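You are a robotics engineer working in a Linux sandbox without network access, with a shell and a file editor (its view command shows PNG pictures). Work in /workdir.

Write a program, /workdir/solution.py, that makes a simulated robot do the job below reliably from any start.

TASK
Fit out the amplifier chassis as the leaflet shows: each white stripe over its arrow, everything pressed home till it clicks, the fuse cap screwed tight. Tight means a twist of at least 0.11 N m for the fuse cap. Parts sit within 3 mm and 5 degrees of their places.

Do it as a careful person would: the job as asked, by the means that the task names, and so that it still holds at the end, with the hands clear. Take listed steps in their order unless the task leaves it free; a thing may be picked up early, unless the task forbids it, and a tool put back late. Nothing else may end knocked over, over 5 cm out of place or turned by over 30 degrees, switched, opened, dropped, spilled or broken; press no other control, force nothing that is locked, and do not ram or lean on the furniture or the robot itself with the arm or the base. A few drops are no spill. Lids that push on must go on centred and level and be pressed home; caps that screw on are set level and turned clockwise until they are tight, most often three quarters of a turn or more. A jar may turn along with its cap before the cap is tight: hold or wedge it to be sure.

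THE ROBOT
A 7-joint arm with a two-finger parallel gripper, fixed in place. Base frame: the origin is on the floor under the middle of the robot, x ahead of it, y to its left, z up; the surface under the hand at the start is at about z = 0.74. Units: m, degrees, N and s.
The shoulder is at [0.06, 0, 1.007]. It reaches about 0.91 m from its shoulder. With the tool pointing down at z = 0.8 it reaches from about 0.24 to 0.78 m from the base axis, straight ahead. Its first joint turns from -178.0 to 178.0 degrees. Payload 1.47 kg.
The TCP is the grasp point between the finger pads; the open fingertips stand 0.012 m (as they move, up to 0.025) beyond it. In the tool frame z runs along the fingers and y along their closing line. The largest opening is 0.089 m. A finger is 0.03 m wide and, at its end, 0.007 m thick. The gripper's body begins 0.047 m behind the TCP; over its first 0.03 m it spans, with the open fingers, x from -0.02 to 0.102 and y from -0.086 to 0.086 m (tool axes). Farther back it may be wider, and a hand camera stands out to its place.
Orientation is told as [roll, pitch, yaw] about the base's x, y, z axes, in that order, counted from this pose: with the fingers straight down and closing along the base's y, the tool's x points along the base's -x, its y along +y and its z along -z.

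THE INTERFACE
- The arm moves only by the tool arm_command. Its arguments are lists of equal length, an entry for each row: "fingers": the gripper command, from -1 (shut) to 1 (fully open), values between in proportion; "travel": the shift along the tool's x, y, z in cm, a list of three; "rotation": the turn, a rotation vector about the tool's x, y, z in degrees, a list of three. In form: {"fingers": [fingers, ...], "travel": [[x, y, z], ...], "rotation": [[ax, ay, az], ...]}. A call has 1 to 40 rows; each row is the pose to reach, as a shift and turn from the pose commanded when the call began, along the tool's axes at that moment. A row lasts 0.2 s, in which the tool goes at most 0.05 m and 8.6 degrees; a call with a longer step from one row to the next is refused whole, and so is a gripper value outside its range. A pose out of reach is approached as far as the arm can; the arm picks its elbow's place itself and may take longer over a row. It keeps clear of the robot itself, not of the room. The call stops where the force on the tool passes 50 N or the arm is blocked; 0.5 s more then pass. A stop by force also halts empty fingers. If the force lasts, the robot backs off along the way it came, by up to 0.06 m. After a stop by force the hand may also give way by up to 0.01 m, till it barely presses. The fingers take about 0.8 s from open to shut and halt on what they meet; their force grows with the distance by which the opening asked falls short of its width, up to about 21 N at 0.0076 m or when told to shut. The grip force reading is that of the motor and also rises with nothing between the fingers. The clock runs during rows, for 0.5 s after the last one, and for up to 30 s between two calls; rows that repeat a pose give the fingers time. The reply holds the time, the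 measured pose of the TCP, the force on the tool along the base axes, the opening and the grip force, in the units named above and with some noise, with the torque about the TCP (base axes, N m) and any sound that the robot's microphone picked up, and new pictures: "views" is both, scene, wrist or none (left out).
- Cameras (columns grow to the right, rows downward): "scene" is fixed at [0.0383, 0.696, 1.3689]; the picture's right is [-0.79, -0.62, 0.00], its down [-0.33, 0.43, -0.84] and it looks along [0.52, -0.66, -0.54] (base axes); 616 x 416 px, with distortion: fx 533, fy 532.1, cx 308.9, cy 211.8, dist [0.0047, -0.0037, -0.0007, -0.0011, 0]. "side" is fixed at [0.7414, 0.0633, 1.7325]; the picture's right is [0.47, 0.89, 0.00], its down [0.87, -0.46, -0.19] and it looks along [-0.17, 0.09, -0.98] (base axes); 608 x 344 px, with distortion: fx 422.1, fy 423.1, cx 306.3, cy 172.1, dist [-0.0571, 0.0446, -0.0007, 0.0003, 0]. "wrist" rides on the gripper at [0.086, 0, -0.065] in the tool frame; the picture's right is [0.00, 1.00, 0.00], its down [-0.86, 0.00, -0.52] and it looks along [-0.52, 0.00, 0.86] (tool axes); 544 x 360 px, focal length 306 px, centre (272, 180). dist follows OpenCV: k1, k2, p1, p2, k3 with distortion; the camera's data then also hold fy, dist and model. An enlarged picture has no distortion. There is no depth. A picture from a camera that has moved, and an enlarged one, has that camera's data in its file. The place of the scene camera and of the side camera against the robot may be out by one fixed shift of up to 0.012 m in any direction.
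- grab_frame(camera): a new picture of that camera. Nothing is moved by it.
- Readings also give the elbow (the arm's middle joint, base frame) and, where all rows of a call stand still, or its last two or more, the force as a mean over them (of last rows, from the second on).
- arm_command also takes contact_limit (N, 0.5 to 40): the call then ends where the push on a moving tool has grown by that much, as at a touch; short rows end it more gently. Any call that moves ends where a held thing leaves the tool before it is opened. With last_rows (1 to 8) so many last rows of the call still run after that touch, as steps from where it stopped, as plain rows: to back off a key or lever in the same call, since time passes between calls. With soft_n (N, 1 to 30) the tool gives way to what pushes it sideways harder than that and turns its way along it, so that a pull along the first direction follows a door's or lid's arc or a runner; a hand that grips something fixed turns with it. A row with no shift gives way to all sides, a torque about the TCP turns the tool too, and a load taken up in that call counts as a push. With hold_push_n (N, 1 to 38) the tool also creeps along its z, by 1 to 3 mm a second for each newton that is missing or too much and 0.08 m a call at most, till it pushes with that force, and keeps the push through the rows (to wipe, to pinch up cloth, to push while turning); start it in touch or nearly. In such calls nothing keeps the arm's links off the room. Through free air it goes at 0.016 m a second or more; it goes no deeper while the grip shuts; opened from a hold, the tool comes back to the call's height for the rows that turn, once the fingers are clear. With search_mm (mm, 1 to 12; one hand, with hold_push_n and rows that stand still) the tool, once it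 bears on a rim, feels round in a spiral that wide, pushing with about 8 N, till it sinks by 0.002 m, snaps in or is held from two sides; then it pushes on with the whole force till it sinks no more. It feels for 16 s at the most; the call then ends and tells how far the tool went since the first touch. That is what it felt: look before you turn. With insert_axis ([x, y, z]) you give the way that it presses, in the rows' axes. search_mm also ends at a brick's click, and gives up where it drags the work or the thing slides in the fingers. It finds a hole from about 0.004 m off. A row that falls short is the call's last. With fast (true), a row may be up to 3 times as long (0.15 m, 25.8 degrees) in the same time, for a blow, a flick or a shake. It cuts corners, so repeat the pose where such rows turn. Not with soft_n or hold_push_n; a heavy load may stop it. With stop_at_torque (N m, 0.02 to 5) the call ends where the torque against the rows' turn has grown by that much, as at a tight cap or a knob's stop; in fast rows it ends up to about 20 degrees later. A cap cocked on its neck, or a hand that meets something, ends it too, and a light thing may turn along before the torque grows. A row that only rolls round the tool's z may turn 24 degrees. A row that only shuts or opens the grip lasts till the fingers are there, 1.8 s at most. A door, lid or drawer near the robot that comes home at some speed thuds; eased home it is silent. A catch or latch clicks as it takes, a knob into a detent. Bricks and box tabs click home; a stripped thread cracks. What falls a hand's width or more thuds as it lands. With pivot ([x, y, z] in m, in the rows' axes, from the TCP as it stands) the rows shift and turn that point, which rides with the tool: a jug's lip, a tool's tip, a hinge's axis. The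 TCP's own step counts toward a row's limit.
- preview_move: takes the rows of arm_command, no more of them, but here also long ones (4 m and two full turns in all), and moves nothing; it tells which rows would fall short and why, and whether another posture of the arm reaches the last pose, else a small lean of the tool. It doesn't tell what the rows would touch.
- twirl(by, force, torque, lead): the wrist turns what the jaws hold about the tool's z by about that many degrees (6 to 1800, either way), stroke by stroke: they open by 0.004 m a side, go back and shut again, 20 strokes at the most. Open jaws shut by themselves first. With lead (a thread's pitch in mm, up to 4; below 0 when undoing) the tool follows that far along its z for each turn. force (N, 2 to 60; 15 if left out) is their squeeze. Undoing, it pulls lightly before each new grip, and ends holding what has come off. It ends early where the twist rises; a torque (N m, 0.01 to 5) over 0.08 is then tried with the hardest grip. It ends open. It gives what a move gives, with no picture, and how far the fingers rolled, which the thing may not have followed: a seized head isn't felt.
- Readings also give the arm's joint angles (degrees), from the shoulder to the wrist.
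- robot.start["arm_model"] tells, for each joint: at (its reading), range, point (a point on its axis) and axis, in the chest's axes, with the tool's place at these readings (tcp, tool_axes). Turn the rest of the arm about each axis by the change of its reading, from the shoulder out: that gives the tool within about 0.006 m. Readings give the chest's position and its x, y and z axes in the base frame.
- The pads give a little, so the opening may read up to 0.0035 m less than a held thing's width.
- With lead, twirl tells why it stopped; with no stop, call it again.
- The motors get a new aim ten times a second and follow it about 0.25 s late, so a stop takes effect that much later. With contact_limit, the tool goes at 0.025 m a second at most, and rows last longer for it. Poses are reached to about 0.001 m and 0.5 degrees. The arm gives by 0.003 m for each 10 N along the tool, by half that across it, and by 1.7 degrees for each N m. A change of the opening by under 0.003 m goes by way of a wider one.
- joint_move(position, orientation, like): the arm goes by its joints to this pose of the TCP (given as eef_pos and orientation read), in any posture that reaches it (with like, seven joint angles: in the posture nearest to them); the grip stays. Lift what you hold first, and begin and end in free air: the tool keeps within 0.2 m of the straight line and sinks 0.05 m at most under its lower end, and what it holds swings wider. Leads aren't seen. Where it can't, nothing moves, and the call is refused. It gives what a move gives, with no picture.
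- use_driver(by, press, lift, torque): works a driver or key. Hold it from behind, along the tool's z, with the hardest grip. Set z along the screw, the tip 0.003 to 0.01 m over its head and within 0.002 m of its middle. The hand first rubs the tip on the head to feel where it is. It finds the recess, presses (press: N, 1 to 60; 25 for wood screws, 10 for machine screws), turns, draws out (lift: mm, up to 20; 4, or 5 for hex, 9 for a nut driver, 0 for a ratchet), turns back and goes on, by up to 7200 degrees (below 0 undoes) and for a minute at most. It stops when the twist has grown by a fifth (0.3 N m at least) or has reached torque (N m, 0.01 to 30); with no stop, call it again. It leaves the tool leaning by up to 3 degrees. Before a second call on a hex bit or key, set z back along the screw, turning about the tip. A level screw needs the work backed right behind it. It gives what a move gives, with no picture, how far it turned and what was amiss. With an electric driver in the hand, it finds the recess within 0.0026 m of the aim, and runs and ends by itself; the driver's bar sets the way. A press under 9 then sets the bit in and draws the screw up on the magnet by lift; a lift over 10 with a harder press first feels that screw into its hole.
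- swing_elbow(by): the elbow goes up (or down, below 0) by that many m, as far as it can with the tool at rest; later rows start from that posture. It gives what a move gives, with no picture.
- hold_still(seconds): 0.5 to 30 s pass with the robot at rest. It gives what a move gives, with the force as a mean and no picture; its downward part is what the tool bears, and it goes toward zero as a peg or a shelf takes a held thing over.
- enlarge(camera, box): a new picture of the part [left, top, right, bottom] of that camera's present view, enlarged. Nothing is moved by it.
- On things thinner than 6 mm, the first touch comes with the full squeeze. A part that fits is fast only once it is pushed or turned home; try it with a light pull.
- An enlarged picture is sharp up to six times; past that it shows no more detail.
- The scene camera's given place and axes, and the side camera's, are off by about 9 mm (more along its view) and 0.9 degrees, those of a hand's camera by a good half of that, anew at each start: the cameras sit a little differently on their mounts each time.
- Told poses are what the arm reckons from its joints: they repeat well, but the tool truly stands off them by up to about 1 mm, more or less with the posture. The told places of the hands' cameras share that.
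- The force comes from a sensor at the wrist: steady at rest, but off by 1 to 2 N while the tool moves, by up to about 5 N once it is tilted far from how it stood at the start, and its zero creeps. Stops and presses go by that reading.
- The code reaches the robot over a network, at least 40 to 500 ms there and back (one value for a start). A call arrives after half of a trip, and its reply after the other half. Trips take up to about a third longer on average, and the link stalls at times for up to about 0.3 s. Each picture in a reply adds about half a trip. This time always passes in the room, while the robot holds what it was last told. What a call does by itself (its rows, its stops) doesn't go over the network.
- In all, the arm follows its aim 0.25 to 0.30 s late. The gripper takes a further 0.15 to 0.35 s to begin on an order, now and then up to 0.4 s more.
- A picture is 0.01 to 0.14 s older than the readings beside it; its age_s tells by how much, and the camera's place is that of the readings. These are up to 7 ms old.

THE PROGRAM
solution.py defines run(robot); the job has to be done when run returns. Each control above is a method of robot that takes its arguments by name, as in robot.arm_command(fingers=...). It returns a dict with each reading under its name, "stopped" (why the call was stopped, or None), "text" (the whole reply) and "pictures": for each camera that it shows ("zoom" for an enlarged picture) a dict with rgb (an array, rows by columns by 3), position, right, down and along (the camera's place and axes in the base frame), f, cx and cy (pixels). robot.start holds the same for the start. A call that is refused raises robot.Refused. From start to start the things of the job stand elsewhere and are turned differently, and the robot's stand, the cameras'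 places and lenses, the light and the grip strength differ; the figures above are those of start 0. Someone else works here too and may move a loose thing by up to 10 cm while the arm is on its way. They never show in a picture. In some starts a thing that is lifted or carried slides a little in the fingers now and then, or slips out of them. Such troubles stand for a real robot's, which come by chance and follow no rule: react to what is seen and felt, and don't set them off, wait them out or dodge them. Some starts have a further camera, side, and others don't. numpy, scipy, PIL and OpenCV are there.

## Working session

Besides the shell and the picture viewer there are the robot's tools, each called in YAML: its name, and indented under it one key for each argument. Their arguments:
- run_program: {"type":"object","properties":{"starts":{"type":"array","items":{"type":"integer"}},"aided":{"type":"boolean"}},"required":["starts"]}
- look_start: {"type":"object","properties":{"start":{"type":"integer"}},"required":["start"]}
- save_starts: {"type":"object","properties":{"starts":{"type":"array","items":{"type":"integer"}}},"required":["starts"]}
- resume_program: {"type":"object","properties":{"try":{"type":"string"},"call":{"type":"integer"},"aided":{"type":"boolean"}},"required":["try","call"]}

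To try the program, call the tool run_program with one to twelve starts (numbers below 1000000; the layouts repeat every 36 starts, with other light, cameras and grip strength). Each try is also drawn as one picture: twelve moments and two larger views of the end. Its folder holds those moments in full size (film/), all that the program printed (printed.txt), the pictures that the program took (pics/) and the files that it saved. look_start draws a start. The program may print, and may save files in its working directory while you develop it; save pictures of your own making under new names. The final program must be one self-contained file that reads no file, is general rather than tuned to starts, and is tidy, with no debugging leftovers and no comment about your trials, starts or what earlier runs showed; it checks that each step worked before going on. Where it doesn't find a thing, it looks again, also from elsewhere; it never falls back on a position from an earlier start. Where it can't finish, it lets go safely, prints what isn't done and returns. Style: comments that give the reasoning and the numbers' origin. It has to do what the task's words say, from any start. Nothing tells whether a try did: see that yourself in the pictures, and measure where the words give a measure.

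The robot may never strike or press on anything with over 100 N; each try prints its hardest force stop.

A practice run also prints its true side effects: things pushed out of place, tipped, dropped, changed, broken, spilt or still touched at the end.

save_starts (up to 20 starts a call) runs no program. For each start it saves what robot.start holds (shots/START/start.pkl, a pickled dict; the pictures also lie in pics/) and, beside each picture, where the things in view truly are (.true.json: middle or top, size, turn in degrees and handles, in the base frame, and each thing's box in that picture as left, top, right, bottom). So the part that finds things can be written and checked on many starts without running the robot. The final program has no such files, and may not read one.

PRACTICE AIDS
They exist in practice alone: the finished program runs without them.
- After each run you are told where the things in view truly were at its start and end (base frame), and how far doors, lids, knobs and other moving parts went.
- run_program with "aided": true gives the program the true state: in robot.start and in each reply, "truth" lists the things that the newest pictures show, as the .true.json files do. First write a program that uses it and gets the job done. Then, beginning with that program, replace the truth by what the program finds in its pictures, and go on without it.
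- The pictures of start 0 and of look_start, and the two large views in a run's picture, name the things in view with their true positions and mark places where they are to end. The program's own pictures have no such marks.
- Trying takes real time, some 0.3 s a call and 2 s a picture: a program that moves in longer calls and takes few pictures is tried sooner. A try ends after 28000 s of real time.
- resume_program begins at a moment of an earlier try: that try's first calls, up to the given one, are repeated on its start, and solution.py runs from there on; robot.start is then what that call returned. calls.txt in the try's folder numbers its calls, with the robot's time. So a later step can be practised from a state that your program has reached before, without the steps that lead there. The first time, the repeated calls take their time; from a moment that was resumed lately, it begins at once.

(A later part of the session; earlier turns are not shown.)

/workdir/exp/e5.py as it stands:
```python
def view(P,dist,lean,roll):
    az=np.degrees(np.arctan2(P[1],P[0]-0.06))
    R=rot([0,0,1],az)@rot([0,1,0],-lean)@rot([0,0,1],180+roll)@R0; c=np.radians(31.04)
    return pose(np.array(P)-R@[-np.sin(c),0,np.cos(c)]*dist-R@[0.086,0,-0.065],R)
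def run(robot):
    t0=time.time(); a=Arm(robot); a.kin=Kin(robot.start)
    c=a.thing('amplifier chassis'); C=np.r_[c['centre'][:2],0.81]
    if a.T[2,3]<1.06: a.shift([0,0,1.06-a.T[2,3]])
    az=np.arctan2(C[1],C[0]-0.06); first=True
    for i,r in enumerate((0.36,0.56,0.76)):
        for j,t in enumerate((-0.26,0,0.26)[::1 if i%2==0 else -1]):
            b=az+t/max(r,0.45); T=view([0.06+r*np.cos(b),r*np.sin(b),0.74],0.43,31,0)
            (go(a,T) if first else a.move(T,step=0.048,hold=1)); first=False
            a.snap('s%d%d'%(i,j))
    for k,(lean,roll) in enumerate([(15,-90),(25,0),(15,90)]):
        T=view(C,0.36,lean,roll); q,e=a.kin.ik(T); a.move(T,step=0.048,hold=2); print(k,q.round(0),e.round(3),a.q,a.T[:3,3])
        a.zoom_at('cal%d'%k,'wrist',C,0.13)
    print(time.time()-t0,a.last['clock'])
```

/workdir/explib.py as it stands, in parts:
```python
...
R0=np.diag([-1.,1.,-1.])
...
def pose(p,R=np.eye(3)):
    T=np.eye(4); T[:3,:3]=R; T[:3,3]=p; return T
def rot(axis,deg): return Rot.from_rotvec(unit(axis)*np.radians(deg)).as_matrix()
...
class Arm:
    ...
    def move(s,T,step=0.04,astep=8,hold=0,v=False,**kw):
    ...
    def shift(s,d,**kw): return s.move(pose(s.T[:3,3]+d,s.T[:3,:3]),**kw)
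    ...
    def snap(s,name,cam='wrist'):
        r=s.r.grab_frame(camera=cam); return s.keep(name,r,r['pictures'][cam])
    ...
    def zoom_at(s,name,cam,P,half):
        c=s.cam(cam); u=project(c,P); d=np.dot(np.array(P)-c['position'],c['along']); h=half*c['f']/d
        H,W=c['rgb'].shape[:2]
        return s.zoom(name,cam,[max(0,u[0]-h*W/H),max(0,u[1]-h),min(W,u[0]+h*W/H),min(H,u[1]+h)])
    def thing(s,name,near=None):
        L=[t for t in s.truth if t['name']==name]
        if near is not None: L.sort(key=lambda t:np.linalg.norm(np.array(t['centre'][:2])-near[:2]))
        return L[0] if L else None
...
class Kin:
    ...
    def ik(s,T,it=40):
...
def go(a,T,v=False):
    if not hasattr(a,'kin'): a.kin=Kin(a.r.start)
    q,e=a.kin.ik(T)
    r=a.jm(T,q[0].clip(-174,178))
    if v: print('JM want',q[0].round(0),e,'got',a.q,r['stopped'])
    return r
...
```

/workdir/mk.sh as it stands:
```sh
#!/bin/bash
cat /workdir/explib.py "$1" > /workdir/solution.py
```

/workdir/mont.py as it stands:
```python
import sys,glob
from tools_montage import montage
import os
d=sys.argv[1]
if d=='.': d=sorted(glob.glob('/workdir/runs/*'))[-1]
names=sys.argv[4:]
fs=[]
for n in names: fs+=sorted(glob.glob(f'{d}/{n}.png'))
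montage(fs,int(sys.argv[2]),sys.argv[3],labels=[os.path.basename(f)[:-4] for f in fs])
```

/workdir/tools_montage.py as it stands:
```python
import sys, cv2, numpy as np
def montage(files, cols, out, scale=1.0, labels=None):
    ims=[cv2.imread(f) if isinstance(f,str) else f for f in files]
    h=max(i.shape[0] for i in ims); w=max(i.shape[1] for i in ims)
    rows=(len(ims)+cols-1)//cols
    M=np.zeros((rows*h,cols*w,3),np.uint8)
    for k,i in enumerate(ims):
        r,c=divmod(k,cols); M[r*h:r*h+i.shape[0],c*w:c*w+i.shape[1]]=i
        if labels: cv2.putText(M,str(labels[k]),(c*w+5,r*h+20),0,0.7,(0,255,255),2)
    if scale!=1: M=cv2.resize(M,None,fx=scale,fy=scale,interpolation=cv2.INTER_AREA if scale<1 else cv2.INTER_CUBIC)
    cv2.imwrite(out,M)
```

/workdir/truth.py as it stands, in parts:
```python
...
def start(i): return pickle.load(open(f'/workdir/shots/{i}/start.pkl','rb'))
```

run_program:
  starts: [0,1,2,3,4,5,6,7,8,9,10,11]
  aided: true

```text
start 0: the program ran to its end; ended at 37 s after 25 calls; force stops 0; side effects: none; picture: runs/009_start0/film.png
truly, at the start (base frame, m): amplifier chassis middle [0.56, 0.103, 0.798], turned -90.0 degrees; fuse middle [0.42, 0.318, 0.759], turned 87.0 degrees; short valve middle [0.434, -0.044, 0.755], turned -2.0 degrees; short valve middle [0.37, 0.227, 0.776], turned 93.0 degrees; tall valve middle [0.712, 0.389, 0.756], turned -100.0 degrees; tall valve middle [0.354, -0.148, 0.755], turned 87.0 degrees; rectifier valve middle [0.706, 0.042, 0.756], turned -5.0 degrees; capacitor can middle [0.554, -0.14, 0.787], turned -114.0 degrees; valve shield middle [0.38, 0.097, 0.779], turned 4.0 degrees; fuse cap middle [0.439, 0.019, 0.752], turned -149.0 degrees; valve stand middle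 [0.554, -0.14, 0.749], turned -92.0 degrees; valve stand middle [0.52, 0.313, 0.749], turned -93.0 degrees
truly, at the end (base frame, m): amplifier chassis middle [0.56, 0.103, 0.798], turned -90.0 degrees; fuse middle [0.42, 0.318, 0.759], turned 87.0 degrees; short valve middle [0.434, -0.044, 0.755], turned -2.0 degrees; short valve middle [0.37, 0.227, 0.776], turned 93.0 degrees; tall valve middle [0.712, 0.389, 0.756], turned -100.0 degrees; tall valve middle [0.354, -0.148, 0.755], turned 87.0 degrees; rectifier valve middle [0.706, 0.042, 0.756], turned -5.0 degrees; capacitor can middle [0.554, -0.14, 0.787], turned -114.0 degrees; valve shield middle [0.38, 0.097, 0.779], turned 4.0 degrees; fuse cap middle [0.439, 0.019, 0.752], turned -149.0 degrees; valve stand middle [0.52, 0.313, 0.749], turned -93.0 degrees; blue power plug middle [0.558, 0.505, 0.746], turned -90.0 degrees; valve stand middle [0.554, -0.14, 0.749], turned -92.0 degrees; leaflet middle [0.857, 0.069, 0.873], turned -90.0 degrees
0 [[ -2. -15.   0. 124.   4.  56.  74.]] [0.] [ -2.8 -15.2   0.2 124.6   4.5  55.9  73.7] [ 0.5191 -0.0078  1.0436]
1 [[ 12. -15.   0. 124.  -0.  46.   0.]] [0.] [ 12.9 -14.6  -1.1 123.8  -0.5  45.9   0.1] [0.5486 0.1007 1.0726]
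2 [[ 26. -15.   0. 124.  -4.  56. -74.]] [0.] [ 28.5 -15.3  -2.4 124.4  -5.2  56.4 -73. ] [0.4777 0.1886 1.0454]
37.457948446273804 36.7

start 1: the program ran to its end; ended at 32 s after 25 calls; force stops 0; side effects: none; picture: runs/009_start1/film.png
truly, at the start (base frame, m): amplifier chassis middle [0.517, -0.136, 0.798], turned -90.0 degrees; fuse middle [0.407, 0.081, 0.759], turned 90.0 degrees; short valve middle [0.359, -0.419, 0.776], turned 19.0 degrees; short valve middle [0.627, 0.153, 0.776], turned -107.0 degrees; tall valve middle [0.342, -0.069, 0.756], turned -87.0 degrees; tall valve middle [0.478, -0.451, 0.755], turned -91.0 degrees; rectifier valve middle [0.466, 0.154, 0.756], turned 84.0 degrees; capacitor can middle [0.477, -0.345, 0.787], turned -110.0 degrees; valve shield middle [0.342, -0.264, 0.779], turned -68.0 degrees; fuse cap middle [0.374, -0.126, 0.752], turned -119.0 degrees; valve stand middle [0.507, 0.081, 0.749], turned -90.0 degrees; blue power lead middle [0.445, 0.281, 0.742]; blue power plug middle [0.558, 0.255, 0.746], turned -90.0 degrees; blue power plug middle [0.558, 0.307, 0.746], turned -90.0 degrees; red patch lead middle [0.427, 0.392, 0.743]; red patch plug middle [0.553, 0.366, 0.747], turned -90.0 degrees
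truly, at the end (base frame, m): amplifier chassis middle [0.517, -0.136, 0.798], turned -90.0 degrees; fuse middle [0.407, 0.081, 0.759], turned 90.0 degrees; short valve middle [0.359, -0.419, 0.776], turned 19.0 degrees; short valve middle [0.627, 0.153, 0.776], turned -107.0 degrees; tall valve middle [0.342, -0.069, 0.756], turned -87.0 degrees; tall valve middle [0.478, -0.451, 0.755], turned -91.0 degrees; rectifier valve middle [0.466, 0.154, 0.756], turned 84.0 degrees; capacitor can middle [0.477, -0.345, 0.787], turned -110.0 degrees; valve shield middle [0.342, -0.264, 0.779], turned -68.0 degrees; fuse cap middle [0.374, -0.126, 0.752], turned -119.0 degrees; valve stand middle [0.507, 0.081, 0.749], turned -90.0 degrees; blue power plug middle [0.558, 0.255, 0.746], turned -90.0 degrees; leaflet middle [0.844, -0.094, 0.873], turned -100.0 degrees; blue power lead middle [0.445, 0.281, 0.742]; valve stand middle [0.477, -0.345, 0.749], turned -88.0 degrees
0 [[-32. -22.   0. 130.   5.  57.  73.]] [0.] [-31.3 -21.4  -0.7 129.8   4.6  57.1  72.5] [ 0.4292 -0.2147  1.045 ]
1 [[-17. -21.   0. 130.  -0.  47.   0.]] [0.] [-11.8 -21.5  -4.2 129.8  -2.8  46.7   2.2] [ 0.505  -0.1331  1.0727]
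2 [[ -1. -22.   0. 130.  -5.  57. -73.]] [0.] [  8.4 -22.   -8.2 129.9  -8.8  57.8 -69.1] [ 0.4845 -0.0218  1.0454]
33.593491077423096 31.5

start 2: the program crashed; ended at 0 s after 1 calls; force stops 0; side effects: none; picture: runs/009_start2/film.png
truly, at the start (base frame, m): amplifier chassis middle [0.58, -0.18, 0.798], turned -86.0 degrees; fuse middle [0.419, 0.048, 0.759], turned 87.0 degrees; short valve middle [0.42, -0.301, 0.776], turned -83.0 degrees; short valve middle [0.408, 0.165, 0.776], turned -39.0 degrees; tall valve middle [0.365, -0.037, 0.756], turned -42.0 degrees; tall valve middle [0.415, -0.167, 0.756], turned 3.0 degrees; rectifier valve middle [0.395, -0.094, 0.755], turned 118.0 degrees; capacitor can middle [0.612, -0.495, 0.757], turned 176.0 degrees; valve shield middle [0.331, -0.307, 0.779], turned -57.0 degrees; fuse cap middle [0.325, 0.118, 0.752], turned 74.0 degrees; valve stand middle [0.519, 0.043, 0.749], turned -93.0 degrees; blue power lead middle [0.445, 0.231, 0.742]; blue power plug middle [0.558, 0.205, 0.746], turned -90.0 degrees
truly, at the end (base frame, m): amplifier chassis middle [0.58, -0.18, 0.798], turned -86.0 degrees; fuse middle [0.419, 0.048, 0.759], turned 87.0 degrees; short valve middle [0.42, -0.301, 0.776], turned -83.0 degrees; short valve middle [0.408, 0.165, 0.776], turned -39.0 degrees; tall valve middle [0.365, -0.037, 0.756], turned -42.0 degrees; tall valve middle [0.415, -0.167, 0.756], turned 3.0 degrees; rectifier valve middle [0.395, -0.094, 0.755], turned 118.0 degrees; capacitor can middle [0.612, -0.495, 0.757], turned 176.0 degrees; valve shield middle [0.331, -0.307, 0.779], turned -57.0 degrees; fuse cap middle [0.325, 0.118, 0.752], turned 74.0 degrees; valve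 stand middle [0.519, 0.043, 0.749], turned -93.0 degrees; blue power lead middle [0.445, 0.231, 0.742]; blue power plug middle [0.558, 0.205, 0.746], turned -90.0 degrees
Traceback (most recent call last):
  File "solution.py", line 119, in run
    (go(a,T) if first else a.move(T,step=0.048,hold=1)); first=False
     ~~^^^^^
  File "solution.py", line 99, in go
    r=a.jm(T,q[0].clip(-174,178))
  File "solution.py", line 39, in jm
    return s.take(s.r.joint_move(position=T[:3,3].tolist(),orientation=to_rpy(T[:3,:3]).tolist(),**kw))
                  ~~~~~~~~~~~~~~^^^^^^^^^^^^^^^^^^^^^^^^^^^^^^^^^^^^^^^^^^^^^^^^^^^^^^^^^^^^^^^^^^^^^^
Refused: it found no way there; nothing moved

start 3: the program ran to its end; ended at 31 s after 24 calls; force stops 0; side effects: none; picture: runs/009_start3/film.png
truly, at the start (base frame, m): amplifier chassis middle [0.602, 0.298, 0.798], turned -43.0 degrees; fuse middle [0.294, 0.35, 0.759], turned 136.0 degrees; short valve middle [0.593, -0.044, 0.776], turned 148.0 degrees; short valve middle [0.474, 0.244, 0.776], turned 73.0 degrees; tall valve middle [0.388, 0.281, 0.756], turned -173.0 degrees; tall valve middle [0.771, 0.03, 0.756], turned -137.0 degrees; rectifier valve middle [0.45, 0.099, 0.756], turned -138.0 degrees; capacitor can middle [0.528, 0.158, 0.757], turned 1.0 degrees; valve shield middle [0.525, 0.02, 0.779], turned 11.0 degrees; fuse cap middle [0.342, 0.506, 0.752], turned 26.0 degrees
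truly, at the end (base frame, m): amplifier chassis middle [0.602, 0.298, 0.798], turned -43.0 degrees; fuse middle [0.294, 0.35, 0.759], turned 136.0 degrees; short valve middle [0.593, -0.044, 0.776], turned 148.0 degrees; short valve middle [0.474, 0.244, 0.776], turned 73.0 degrees; tall valve middle [0.388, 0.281, 0.756], turned -173.0 degrees; tall valve middle [0.771, 0.03, 0.756], turned -137.0 degrees; rectifier valve middle [0.45, 0.099, 0.756], turned -138.0 degrees; capacitor can middle [0.528, 0.158, 0.757], turned 1.0 degrees; valve shield middle [0.525, 0.02, 0.779], turned 11.0 degrees; fuse cap middle [0.342, 0.506, 0.752], turned 26.0 degrees; valve stand middle [0.363, 0.422, 0.749], turned -44.0 degrees; leaflet middle [0.779, 0.497, 0.873], turned -39.0 degrees; blue power plug middle [0.285, 0.575, 0.746], turned -45.0 degrees; valve stand middle [0.71, 0.11, 0.749], turned -45.0 degrees
0 [[ 18.   5.   0. 103.   3.  58.  77.]] [0.] [ 19.1   5.3  -1.6 102.6   3.6  57.4  77.2] [0.5963 0.1802 1.044 ]
1 [[ 29.   6.   0. 101.  -0.  48.   0.]] [0.] [ 21.8   5.8   7.4 101.7  -1.2  47.4   0.8] [0.5902 0.2919 1.0731]
2 [[ 40.   5.   0. 103.  -3.  58. -77.]] [0.] [ 24.2   5.3  16.5 102.5  -5.5  57.9 -75.9] [0.4989 0.355  1.0452]
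32.70403289794922 31.0

start 4: the program ran to its end; ended at 32 s after 24 calls; force stops 0; side effects: none; picture: runs/009_start4/film.png
truly, at the start (base frame, m): amplifier chassis middle [0.666, 0.21, 0.798], turned 47.0 degrees; fuse middle [0.435, 0.316, 0.759], turned 136.0 degrees; short valve middle [0.679, -0.091, 0.776], turned 8.0 degrees; short valve middle [0.597, 0.365, 0.776], turned -137.0 degrees; tall valve middle [0.546, 0.281, 0.756], turned -65.0 degrees; tall valve middle [0.876, 0.209, 0.756], turned -162.0 degrees; rectifier valve middle [0.465, 0.489, 0.756], turned -161.0 degrees; capacitor can middle [0.749, 0.095, 0.757], turned -178.0 degrees; valve shield middle [0.645, -0.003, 0.779], turned -122.0 degrees; fuse cap middle [0.325, 0.284, 0.752], turned -111.0 degrees
truly, at the end (base frame, m): amplifier chassis middle [0.666, 0.21, 0.798], turned 47.0 degrees; fuse middle [0.435, 0.316, 0.759], turned 136.0 degrees; short valve middle [0.679, -0.091, 0.776], turned 8.0 degrees; short valve middle [0.597, 0.365, 0.776], turned -137.0 degrees; tall valve middle [0.546, 0.281, 0.756], turned -65.0 degrees; tall valve middle [0.876, 0.209, 0.756], turned -162.0 degrees; rectifier valve middle [0.465, 0.489, 0.756], turned -161.0 degrees; capacitor can middle [0.749, 0.095, 0.757], turned -178.0 degrees; valve shield middle [0.645, -0.003, 0.779], turned -122.0 degrees; fuse cap middle [0.325, 0.284, 0.752], turned -111.0 degrees; valve stand middle [0.505, 0.388, 0.749], turned -44.0 degrees; blue power plug middle [0.391, 0.539, 0.746], turned -45.0 degrees; leaflet middle [0.927, 0.428, 0.873], turned -51.0 degrees
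0 [[ 8. 10.  0. 97.  3. 59. 78.]] [0.] [11.6  9.6 -3.5 97.   4.2 58.7 77.3] [0.6398 0.0955 1.0444]
1 [[19. 11.  0. 96.  0. 49. -0.]] [0.] [12.7 10.8  7.2 95.5 -2.3 49.1  1.7] [0.6545 0.2055 1.0722]
2 [[ 30.  10.   0.  97.  -3.  59. -78.]] [0.] [ 13.1   9.7  18.3  97.4  -6.9  58.5 -75.9] [0.5736 0.2838 1.0444]
33.76012921333313 32.3

start 5: the program ran to its end; ended at 32 s after 24 calls; force stops 0; side effects: none; picture: runs/009_start5/film.png
truly, at the start (base frame, m): amplifier chassis middle [0.446, 0.313, 0.798], turned -40.0 degrees; fuse middle [0.195, 0.38, 0.759], turned 135.0 degrees; short valve middle [0.639, 0.337, 0.776], turned -34.0 degrees; short valve middle [0.161, 0.448, 0.776], turned -94.0 degrees; tall valve middle [0.26, 0.248, 0.756], turned -72.0 degrees; tall valve middle [0.614, 0.031, 0.756], turned -137.0 degrees; rectifier valve middle [0.313, 0.603, 0.756], turned 120.0 degrees; capacitor can middle [0.662, 0.077, 0.757], turned -25.0 degrees; valve shield middle [0.368, 0.181, 0.779], turned -127.0 degrees; fuse cap middle [0.136, 0.33, 0.752], turned 31.0 degrees; valve stand middle [0.582, 0.108, 0.749], turned -47.0 degrees
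truly, at the end (base frame, m): amplifier chassis middle [0.446, 0.313, 0.798], turned -40.0 degrees; fuse middle [0.195, 0.38, 0.759], turned 135.0 degrees; short valve middle [0.639, 0.337, 0.776], turned -34.0 degrees; short valve middle [0.161, 0.448, 0.776], turned -94.0 degrees; tall valve middle [0.26, 0.248, 0.756], turned -72.0 degrees; tall valve middle [0.614, 0.031, 0.756], turned -137.0 degrees; rectifier valve middle [0.313, 0.603, 0.756], turned 120.0 degrees; capacitor can middle [0.662, 0.077, 0.757], turned -25.0 degrees; valve shield middle [0.368, 0.181, 0.779], turned -127.0 degrees; fuse cap middle [0.136, 0.33, 0.752], turned 31.0 degrees; valve stand middle [0.266, 0.451, 0.749], turned -45.0 degrees; leaflet middle [0.592, 0.59, 0.873], turned -48.0 degrees; blue power plug middle [0.179, 0.61, 0.746], turned -45.0 degrees; blue power lead middle [0.081, 0.549, 0.742]
0 [[ 24. -18.   0. 127.   4.  57.  73.]] [0.] [ 21.8 -17.7   2.2 126.8   5.6  56.4  72.2] [0.4604 0.1954 1.0437]
1 [[ 39. -18.   0. 126.   0.  46.  -0.]] [0.] [ 38.  -17.6   1.  126.7   0.2  45.6   0.2] [0.4362 0.3053 1.0727]
2 [[ 54. -18.   0. 127.  -4.  57. -73.]] [0.] [ 56.9 -17.5  -2.9 126.3  -5.7  57.  -72.4] [0.3349 0.351  1.0451]
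36.04503393173218 31.7

start 6: the program crashed; ended at 1 s after 2 calls; force stops 0; side effects: none; picture: runs/009_start6/film.png
truly, at the start (base frame, m): amplifier chassis middle [0.622, -0.19, 0.798], turned -91.0 degrees; fuse middle [0.457, 0.031, 0.759], turned 90.0 degrees; short valve middle [0.596, -0.476, 0.776], turned -92.0 degrees; short valve middle [0.556, 0.12, 0.776], turned 161.0 degrees; tall valve middle [0.41, -0.222, 0.756], turned 26.0 degrees; tall valve middle [0.761, -0.437, 0.756], turned -83.0 degrees; rectifier valve middle [0.751, 0.018, 0.756], turned 93.0 degrees; capacitor can middle [0.442, -0.332, 0.757], turned 175.0 degrees; valve shield middle [0.485, -0.154, 0.779], turned -72.0 degrees; fuse cap middle [0.436, -0.092, 0.752], turned -143.0 degrees; valve stand middle [0.557, 0.031, 0.749], turned -90.0 degrees; blue power plug middle [0.608, 0.205, 0.746], turned -90.0 degrees; blue power lead middle [0.495, 0.231, 0.742]; leaflet middle [0.878, -0.124, 0.873], turned -95.0 degrees; blue power plug middle [0.608, 0.257, 0.746], turned -90.0 degrees
truly, at the end (base frame, m): amplifier chassis middle [0.622, -0.19, 0.798], turned -91.0 degrees; fuse middle [0.457, 0.031, 0.759], turned 90.0 degrees; short valve middle [0.596, -0.476, 0.776], turned -92.0 degrees; short valve middle [0.556, 0.12, 0.776], turned 161.0 degrees; tall valve middle [0.41, -0.222, 0.756], turned 26.0 degrees; tall valve middle [0.761, -0.437, 0.756], turned -83.0 degrees; rectifier valve middle [0.751, 0.018, 0.756], turned 93.0 degrees; capacitor can middle [0.442, -0.332, 0.757], turned 175.0 degrees; valve shield middle [0.485, -0.154, 0.779], turned -72.0 degrees; fuse cap middle [0.436, -0.092, 0.752], turned -143.0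 degrees; valve stand middle [0.557, 0.031, 0.749], turned -90.0 degrees; blue power plug middle [0.608, 0.205, 0.746], turned -90.0 degrees; blue power lead middle [0.495, 0.231, 0.742]; leaflet middle [0.878, -0.124, 0.873], turned -95.0 degrees
Traceback (most recent call last):
  File "solution.py", line 119, in run
    (go(a,T) if first else a.move(T,step=0.048,hold=1)); first=False
     ~~^^^^^
  File "solution.py", line 99, in go
    r=a.jm(T,q[0].clip(-174,178))
  File "solution.py", line 39, in jm
    return s.take(s.r.joint_move(position=T[:3,3].tolist(),orientation=to_rpy(T[:3,:3]).tolist(),**kw))
                  ~~~~~~~~~~~~~~^^^^^^^^^^^^^^^^^^^^^^^^^^^^^^^^^^^^^^^^^^^^^^^^^^^^^^^^^^^^^^^^^^^^^^
Refused: it found no way there; nothing moved

start 7: the program ran to its end; ended at 33 s after 25 calls; force stops 0; side effects: none; picture: runs/009_start7/film.png
truly, at the start (base frame, m): amplifier chassis middle [0.623, 0.351, 0.798], turned -37.0 degrees; short valve middle [0.396, 0.2, 0.776], turned 23.0 degrees; short valve middle [0.217, 0.445, 0.776], turned -48.0 degrees; tall valve middle [0.378, 0.305, 0.756], turned 55.0 degrees; tall valve middle [0.553, 0.101, 0.756], turned -97.0 degrees; rectifier valve middle [0.283, 0.354, 0.756], turned -126.0 degrees; capacitor can middle [0.716, 0.038, 0.757], turned -31.0 degrees; valve shield middle [0.486, 0.253, 0.779], turned 32.0 degrees; fuse cap middle [0.52, 0.205, 0.752], turned -67.0 degrees; valve stand middle [0.73, 0.129, 0.749], turned -45.0 degrees
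truly, at the end (base frame, m): amplifier chassis middle [0.623, 0.351, 0.798], turned -37.0 degrees; short valve middle [0.396, 0.2, 0.776], turned 23.0 degrees; short valve middle [0.217, 0.445, 0.776], turned -48.0 degrees; tall valve middle [0.378, 0.305, 0.756], turned 55.0 degrees; tall valve middle [0.553, 0.101, 0.756], turned -97.0 degrees; rectifier valve middle [0.283, 0.354, 0.756], turned -126.0 degrees; capacitor can middle [0.716, 0.038, 0.757], turned -31.0 degrees; valve shield middle [0.486, 0.253, 0.779], turned 32.0 degrees; fuse cap middle [0.52, 0.205, 0.752], turned -67.0 degrees; valve stand middle [0.431, 0.51, 0.749], turned -34.0 degrees; leaflet middle [0.793, 0.527, 0.873], turned -46.0 degrees; blue power plug middle [0.32, 0.61, 0.746], turned -45.0 degrees; blue power lead middle [0.222, 0.549, 0.742]
0 [[22. 14.  0. 91.  3. 60. 78.]] [0.] [22.8 14.1 -1.5 91.2  3.9 59.9 78. ] [0.6233 0.2333 1.0438]
1 [[32. 15.  0. 90.  0. 50. -0.]] [0.] [22.5 15.2 11.1 89.8 -4.4 50.3  2.6] [0.6119 0.345  1.0729]
2 [[ 42.  14.   0.  91.  -3.  60. -79.]] [0.] [ 21.1  15.   24.4  91.1 -10.1  60.8 -74.4] [0.5165 0.4015 1.0455]
34.96230340003967 32.8

start 8: the program ran to its end; ended at 38 s after 24 calls; force stops 0; side effects: none; picture: runs/009_start8/film.png
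truly, at the start (base frame, m): amplifier chassis middle [0.534, 0.36, 0.798], turned -44.0 degrees; fuse middle [0.266, 0.38, 0.759], turned 135.0 degrees; short valve middle [0.432, 0.237, 0.776], turned 141.0 degrees; short valve middle [0.304, 0.541, 0.776], turned -60.0 degrees; tall valve middle [0.23, 0.501, 0.756], turned 176.0 degrees; tall valve middle [0.794, 0.233, 0.756], turned 23.0 degrees; rectifier valve middle [0.186, 0.451, 0.755], turned -174.0 degrees; capacitor can middle [0.507, 0.093, 0.757], turned -53.0 degrees; valve shield middle [0.433, 0.154, 0.779], turned -29.0 degrees; fuse cap middle [0.329, 0.305, 0.752], turned 147.0 degrees; valve stand middle [0.337, 0.451, 0.749], turned -45.0 degrees
truly, at the end (base frame, m): amplifier chassis middle [0.534, 0.36, 0.798], turned -44.0 degrees; fuse middle [0.266, 0.38, 0.759], turned 135.0 degrees; short valve middle [0.432, 0.237, 0.776], turned 141.0 degrees; short valve middle [0.304, 0.541, 0.776], turned -60.0 degrees; tall valve middle [0.23, 0.501, 0.756], turned 176.0 degrees; tall valve middle [0.794, 0.233, 0.756], turned 23.0 degrees; rectifier valve middle [0.186, 0.451, 0.755], turned -174.0 degrees; capacitor can middle [0.507, 0.093, 0.757], turned -53.0 degrees; valve shield middle [0.433, 0.154, 0.779], turned -29.0 degrees; fuse cap middle [0.329, 0.305, 0.752], turned 147.0 degrees; valve stand middle [0.337, 0.451, 0.749], turned -45.0 degrees; leaflet middle [0.7, 0.557, 0.873], turned -38.0 degrees; blue power plug middle [0.249, 0.61, 0.746], turned -45.0 degrees; blue power lead middle [0.151, 0.549, 0.742]; blue power plug middle [0.213, 0.647, 0.746], turned -45.0 degrees
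0 [[ 26.   1.   0. 108.   4.  57.  77.]] [0.] [ 23.6   0.5   1.9 108.2   3.8  56.7  76.9] [0.5429 0.2423 1.0443]
1 [[ 37.   1.   0. 107.   0.  47.  -0.]] [0.] [ 28.5   1.5   8.8 106.9  -0.1  46.6  -0.1] [0.5241 0.3524 1.0724]
2 [[ 49.   1.   0. 108.  -4.  57. -77.]] [0.] [ 33.4   0.8  15.7 107.6  -4.   57.1 -76.5] [0.4236 0.4009 1.0452]
37.623531103134155 37.7

start 9: the program ran to its end; ended at 34 s after 24 calls; force stops 0; side effects: none; picture: runs/009_start9/film.png
truly, at the start (base frame, m): amplifier chassis middle [0.465, 0.327, 0.798], turned -45.0 degrees; short valve middle [0.467, 0.01, 0.776], turned 41.0 degrees; short valve middle [0.343, 0.166, 0.776], turned -111.0 degrees; tall valve middle [0.314, 0.245, 0.756], turned -10.0 degrees; tall valve middle [0.775, 0.256, 0.756], turned 165.0 degrees; rectifier valve middle [0.508, 0.465, 0.756], turned 55.0 degrees; capacitor can middle [0.465, 0.129, 0.757], turned 147.0 degrees; valve shield middle [0.391, 0.095, 0.779], turned -106.0 degrees; fuse cap middle [0.254, 0.297, 0.752], turned 110.0 degrees; valve stand middle [0.588, 0.129, 0.749], turned -45.0 degrees; valve stand middle [0.244, 0.4, 0.749], turned -46.0 degrees
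truly, at the end (base frame, m): amplifier chassis middle [0.465, 0.327, 0.798], turned -45.0 degrees; short valve middle [0.467, 0.01, 0.776], turned 41.0 degrees; short valve middle [0.343, 0.166, 0.776], turned -111.0 degrees; tall valve middle [0.314, 0.245, 0.756], turned -10.0 degrees; tall valve middle [0.775, 0.256, 0.756], turned 165.0 degrees; rectifier valve middle [0.508, 0.465, 0.756], turned 55.0 degrees; capacitor can middle [0.465, 0.129, 0.757], turned 147.0 degrees; valve shield middle [0.391, 0.095, 0.779], turned -106.0 degrees; fuse cap middle [0.254, 0.297, 0.752], turned 110.0 degrees; valve stand middle [0.244, 0.4, 0.749], turned -46.0 degrees; leaflet middle [0.653, 0.559, 0.873], turned -41.0 degrees; blue power plug middle [0.179, 0.61, 0.746], turned -45.0 degrees; valve stand middle [0.588, 0.129, 0.749], turned -45.0 degrees; blue power lead middle [0.081, 0.549, 0.742]
0 [[ 25. -13.   0. 123.   4.  56.  74.]] [0.] [ 22.2 -13.3   2.6 122.3   5.3  56.5  73.4] [0.479  0.2097 1.0459]
1 [[ 39. -13.   0. 122.   0.  46.   0.]] [0.] [ 35.7 -12.6   3.1 121.9   0.5  45.8  -0.2] [0.4559 0.3198 1.0721]
2 [[ 53. -13.   0. 123.  -4.  56. -74.]] [0.] [ 53.1 -13.4  -0.3 122.6  -4.4  56.4 -74.2] [0.353  0.3645 1.0451]
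34.8115291595459 33.7

start 10: the program ran to its end; ended at 32 s after 25 calls; force stops 0; side effects: none; picture: runs/009_start10/film.png
truly, at the start (base frame, m): amplifier chassis middle [0.496, 0.368, 0.798], turned -46.0 degrees; fuse middle [0.195, 0.38, 0.759], turned 135.0 degrees; short valve middle [0.467, 0.22, 0.776], turned 154.0 degrees; short valve middle [0.198, 0.54, 0.776], turned -22.0 degrees; tall valve middle [0.282, 0.597, 0.756], turned -172.0 degrees; tall valve middle [0.709, 0.248, 0.756], turned -143.0 degrees; rectifier valve middle [0.277, 0.259, 0.756], turned -66.0 degrees; capacitor can middle [0.36, 0.172, 0.757], turned -3.0 degrees; valve shield middle [0.46, 0.13, 0.779], turned -43.0 degrees; fuse cap middle [0.312, 0.362, 0.752], turned 88.0 degrees; valve stand middle [0.266, 0.451, 0.749], turned -45.0 degrees; valve stand middle [0.592, 0.122, 0.749], turned -47.0 degrees; leaflet middle [0.661, 0.558, 0.873], turned -43.0 degrees
truly, at the end (base frame, m): amplifier chassis middle [0.496, 0.368, 0.798], turned -46.0 degrees; fuse middle [0.195, 0.38, 0.759], turned 135.0 degrees; short valve middle [0.467, 0.22, 0.776], turned 154.0 degrees; short valve middle [0.198, 0.54, 0.776], turned -22.0 degrees; tall valve middle [0.282, 0.597, 0.756], turned -172.0 degrees; tall valve middle [0.709, 0.248, 0.756], turned -143.0 degrees; rectifier valve middle [0.277, 0.259, 0.756], turned -66.0 degrees; capacitor can middle [0.36, 0.172, 0.757], turned -3.0 degrees; valve shield middle [0.46, 0.13, 0.779], turned -43.0 degrees; fuse cap middle [0.312, 0.362, 0.752], turned 88.0 degrees; valve stand middle [0.266, 0.451, 0.749], turned -45.0 degrees; leaflet middle [0.661, 0.558, 0.873], turned -43.0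 degrees; blue power plug middle [0.179, 0.61, 0.746], turned -45.0 degrees
0 [[ 28.  -4.   0. 113.   4.  56.  76.]] [0.] [ 25.2  -3.7   2.5 113.    4.3  56.   75.3] [0.5135 0.2518 1.0441]
1 [[ 40.  -3.   0. 112.  -0.  46.   0.]] [0.] [ 32.7  -3.    7.3 111.8   0.4  46.5  -0.2] [0.4871 0.3599 1.0728]
2 [[ 52.  -4.   0. 113.  -4.  56. -76.]] [0.] [ 40.4  -4.1  11.6 113.1  -2.6  56.2 -76.6] [0.3837 0.4035 1.0451]
34.93923044204712 32.3

start 11: the program ran to its end; ended at 32 s after 25 calls; force stops 0; side effects: none; picture: runs/009_start11/film.png
truly, at the start (base frame, m): amplifier chassis middle [0.637, 0.184, 0.798], turned -47.0 degrees; fuse middle [0.337, 0.216, 0.759], turned 136.0 degrees; short valve middle [0.572, -0.092, 0.776], turned -40.0 degrees; short valve middle [0.415, 0.397, 0.776], turned -167.0 degrees; tall valve middle [0.308, 0.354, 0.756], turned 142.0 degrees; tall valve middle [0.876, 0.099, 0.756], turned -126.0 degrees; rectifier valve middle [0.489, 0.502, 0.756], turned -68.0 degrees; capacitor can middle [0.479, 0.108, 0.757], turned -133.0 degrees; valve shield middle [0.592, 0.0, 0.779], turned -134.0 degrees; fuse cap middle [0.493, 0.004, 0.752], turned 91.0 degrees
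truly, at the end (base frame, m): amplifier chassis middle [0.637, 0.184, 0.798], turned -47.0 degrees; fuse middle [0.337, 0.216, 0.759], turned 136.0 degrees; short valve middle [0.572, -0.092, 0.776], turned -40.0 degrees; short valve middle [0.415, 0.397, 0.776], turned -167.0 degrees; tall valve middle [0.308, 0.354, 0.756], turned 142.0 degrees; tall valve middle [0.876, 0.099, 0.756], turned -126.0 degrees; rectifier valve middle [0.489, 0.502, 0.756], turned -68.0 degrees; capacitor can middle [0.479, 0.108, 0.757], turned -133.0 degrees; valve shield middle [0.592, 0.0, 0.779], turned -134.0 degrees; fuse cap middle [0.493, 0.004, 0.752], turned 91.0 degrees; valve stand middle [0.406, 0.288, 0.749], turned -44.0 degrees; leaflet middle [0.841, 0.365, 0.873], turned -52.0 degrees; blue power plug middle [0.32, 0.469, 0.746], turned -45.0 degrees; valve stand middle [0.73, -0.013, 0.749], turned -45.0 degrees
0 [[  6.   3.   0. 105.   4.  57.  77.]] [0.] [  9.6   3.   -3.4 105.1   3.8  57.4  76.8] [0.6084 0.07   1.044 ]
1 [[ 18.   3.   0. 104.   0.  47.  -0.]] [0.] [ 13.7   3.2   4.1 104.8  -0.4  46.8   0.4] [0.6243 0.1796 1.073 ]
2 [[ 29.   3.   0. 105.  -4.  57. -77.]] [0.] [ 17.8   2.6  11.6 105.6  -4.1  57.1 -76.8] [0.5463 0.2601 1.0452]
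32.209319829940796 31.5
```

```bash
cd /workdir; ls runs | tail -12; tail -n 1 runs/*_start{1,2,3,4,5,6,7,8,9,10,11}/printed.txt | grep -v '^$' | paste - -
```

```text
009_start0
009_start1
009_start10
009_start11
009_start2
009_start3
009_start4
009_start5
009_start6
009_start7
009_start8
009_start9
==> runs/009_start1/printed.txt <==	33.593491077423096 31.5
==> runs/009_start2/printed.txt <==	Refused: it found no way there; nothing moved
==> runs/009_start3/printed.txt <==	32.70403289794922 31.0
==> runs/009_start4/printed.txt <==	33.76012921333313 32.3
==> runs/009_start5/printed.txt <==	36.04503393173218 31.7
==> runs/009_start6/printed.txt <==	Refused: it found no way there; nothing moved
==> runs/009_start7/printed.txt <==	34.96230340003967 32.8
==> runs/009_start8/printed.txt <==	37.623531103134155 37.7
==> runs/009_start9/printed.txt <==	34.8115291595459 33.7
==> runs/009_start10/printed.txt <==	34.93923044204712 32.3
==> runs/009_start11/printed.txt <==	32.209319829940796 31.5
```

```bash
cd /workdir
python3 mont.py runs/009_start3 3 tmp/a.png 's??' 'cal?'
```

```text
(no output)
```

View /workdir/tmp/a.png

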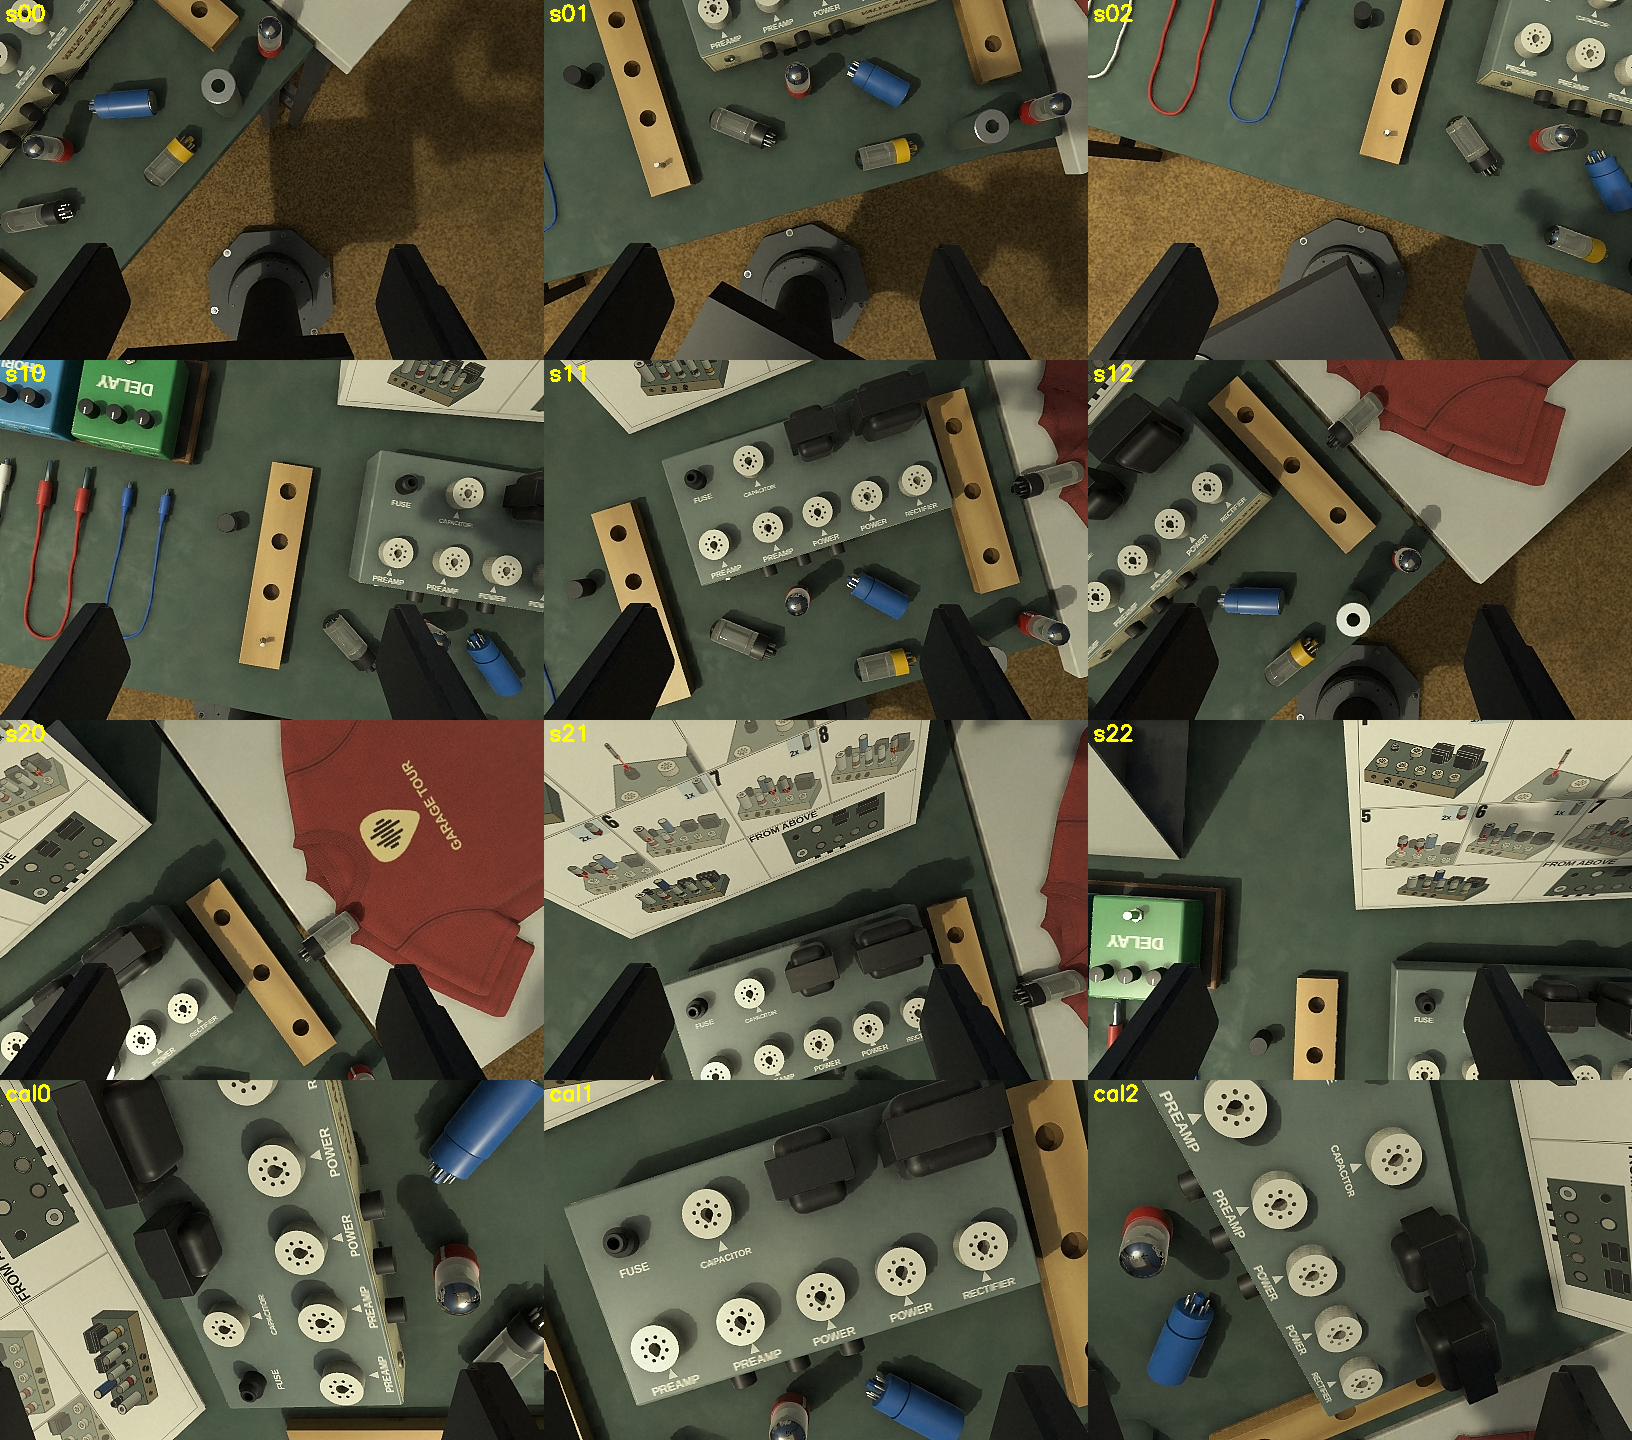

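```bash
cd /workdir; cat > exp/e6.py <<'E'
def view(P,dist,lean,roll):
    az=np.degrees(np.arctan2(P[1],P[0]-0.06))
    R=rot([0,0,1],az)@rot([0,1,0],-lean)@rot([0,0,1],180+roll)@R0; c=np.radians(31.04)
    return pose(np.array(P)-R@[-np.sin(c),0,np.cos(c)]*dist-R@[0.086,0,-0.065],R)
def run(robot):
    t0=time.time(); a=Arm(robot); a.kin=Kin(robot.start); seen={}
    c=a.thing('amplifier chassis'); C=np.r_[c['centre'][:2],0.81]
    if a.T[2,3]<1.08: a.shift([0,0,1.08-a.T[2,3]])
    a.move(a.T@pose([0,0,0],rot([0,0,1],-a.q[6])))
    try: go(a,a.T)
    except robot.Refused as e: print('REFUSED',a.q)
    az=np.arctan2(C[1],C[0]-0.06)
    for i,r in enumerate((0.40,0.58,0.76)):
        for j,t in enumerate((-0.26,0,0.26)[::1 if i%2==0 else -1]):
            b=az+t/max(r,0.45); T=view([0.06+r*np.cos(b),r*np.sin(b),0.74],0.43,31,0)
            a.move(T,step=0.048,hold=1); a.snap('s%d%d'%(i,j))
            for t in a.truth:
                if t['name'] in('short valve','tall valve','rectifier valve','capacitor can','valve shield','fuse cap','fuse'):
                    seen[(t['name'],round(t['centre'][0],2),round(t['centre'][1],2))]=t
    for k,(lean,roll) in enumerate([(15,-90),(25,0),(15,90)]):
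        T=view(C,0.36,lean,roll); a.move(T,step=0.048,hold=2); a.zoom_at('cal%d'%k,'wrist',C,0.13)
    for n,t in enumerate(sorted(seen.values(),key=lambda t:np.arctan2(t['centre'][1],t['centre'][0]-.06))):
        P=np.array(t['centre']); far=np.hypot(P[0]-.06,P[1])>0.7
        for k,(lean,roll) in enumerate([(35 if far else 31,0),(33 if far else 12,55 if n%2 else -55)]):
            T=view(P,0.28,lean,roll)
            if a.kin.ik(T)[1][0]>1e-3: continue
            a.move(T,step=0.048,hold=1); a.zoom_at('p%d_%s_%d'%(n,t['name'].replace(' ',''),k),'wrist',P,0.065)
E
./mk.sh exp/e6.py
```

```text
(no output)
```

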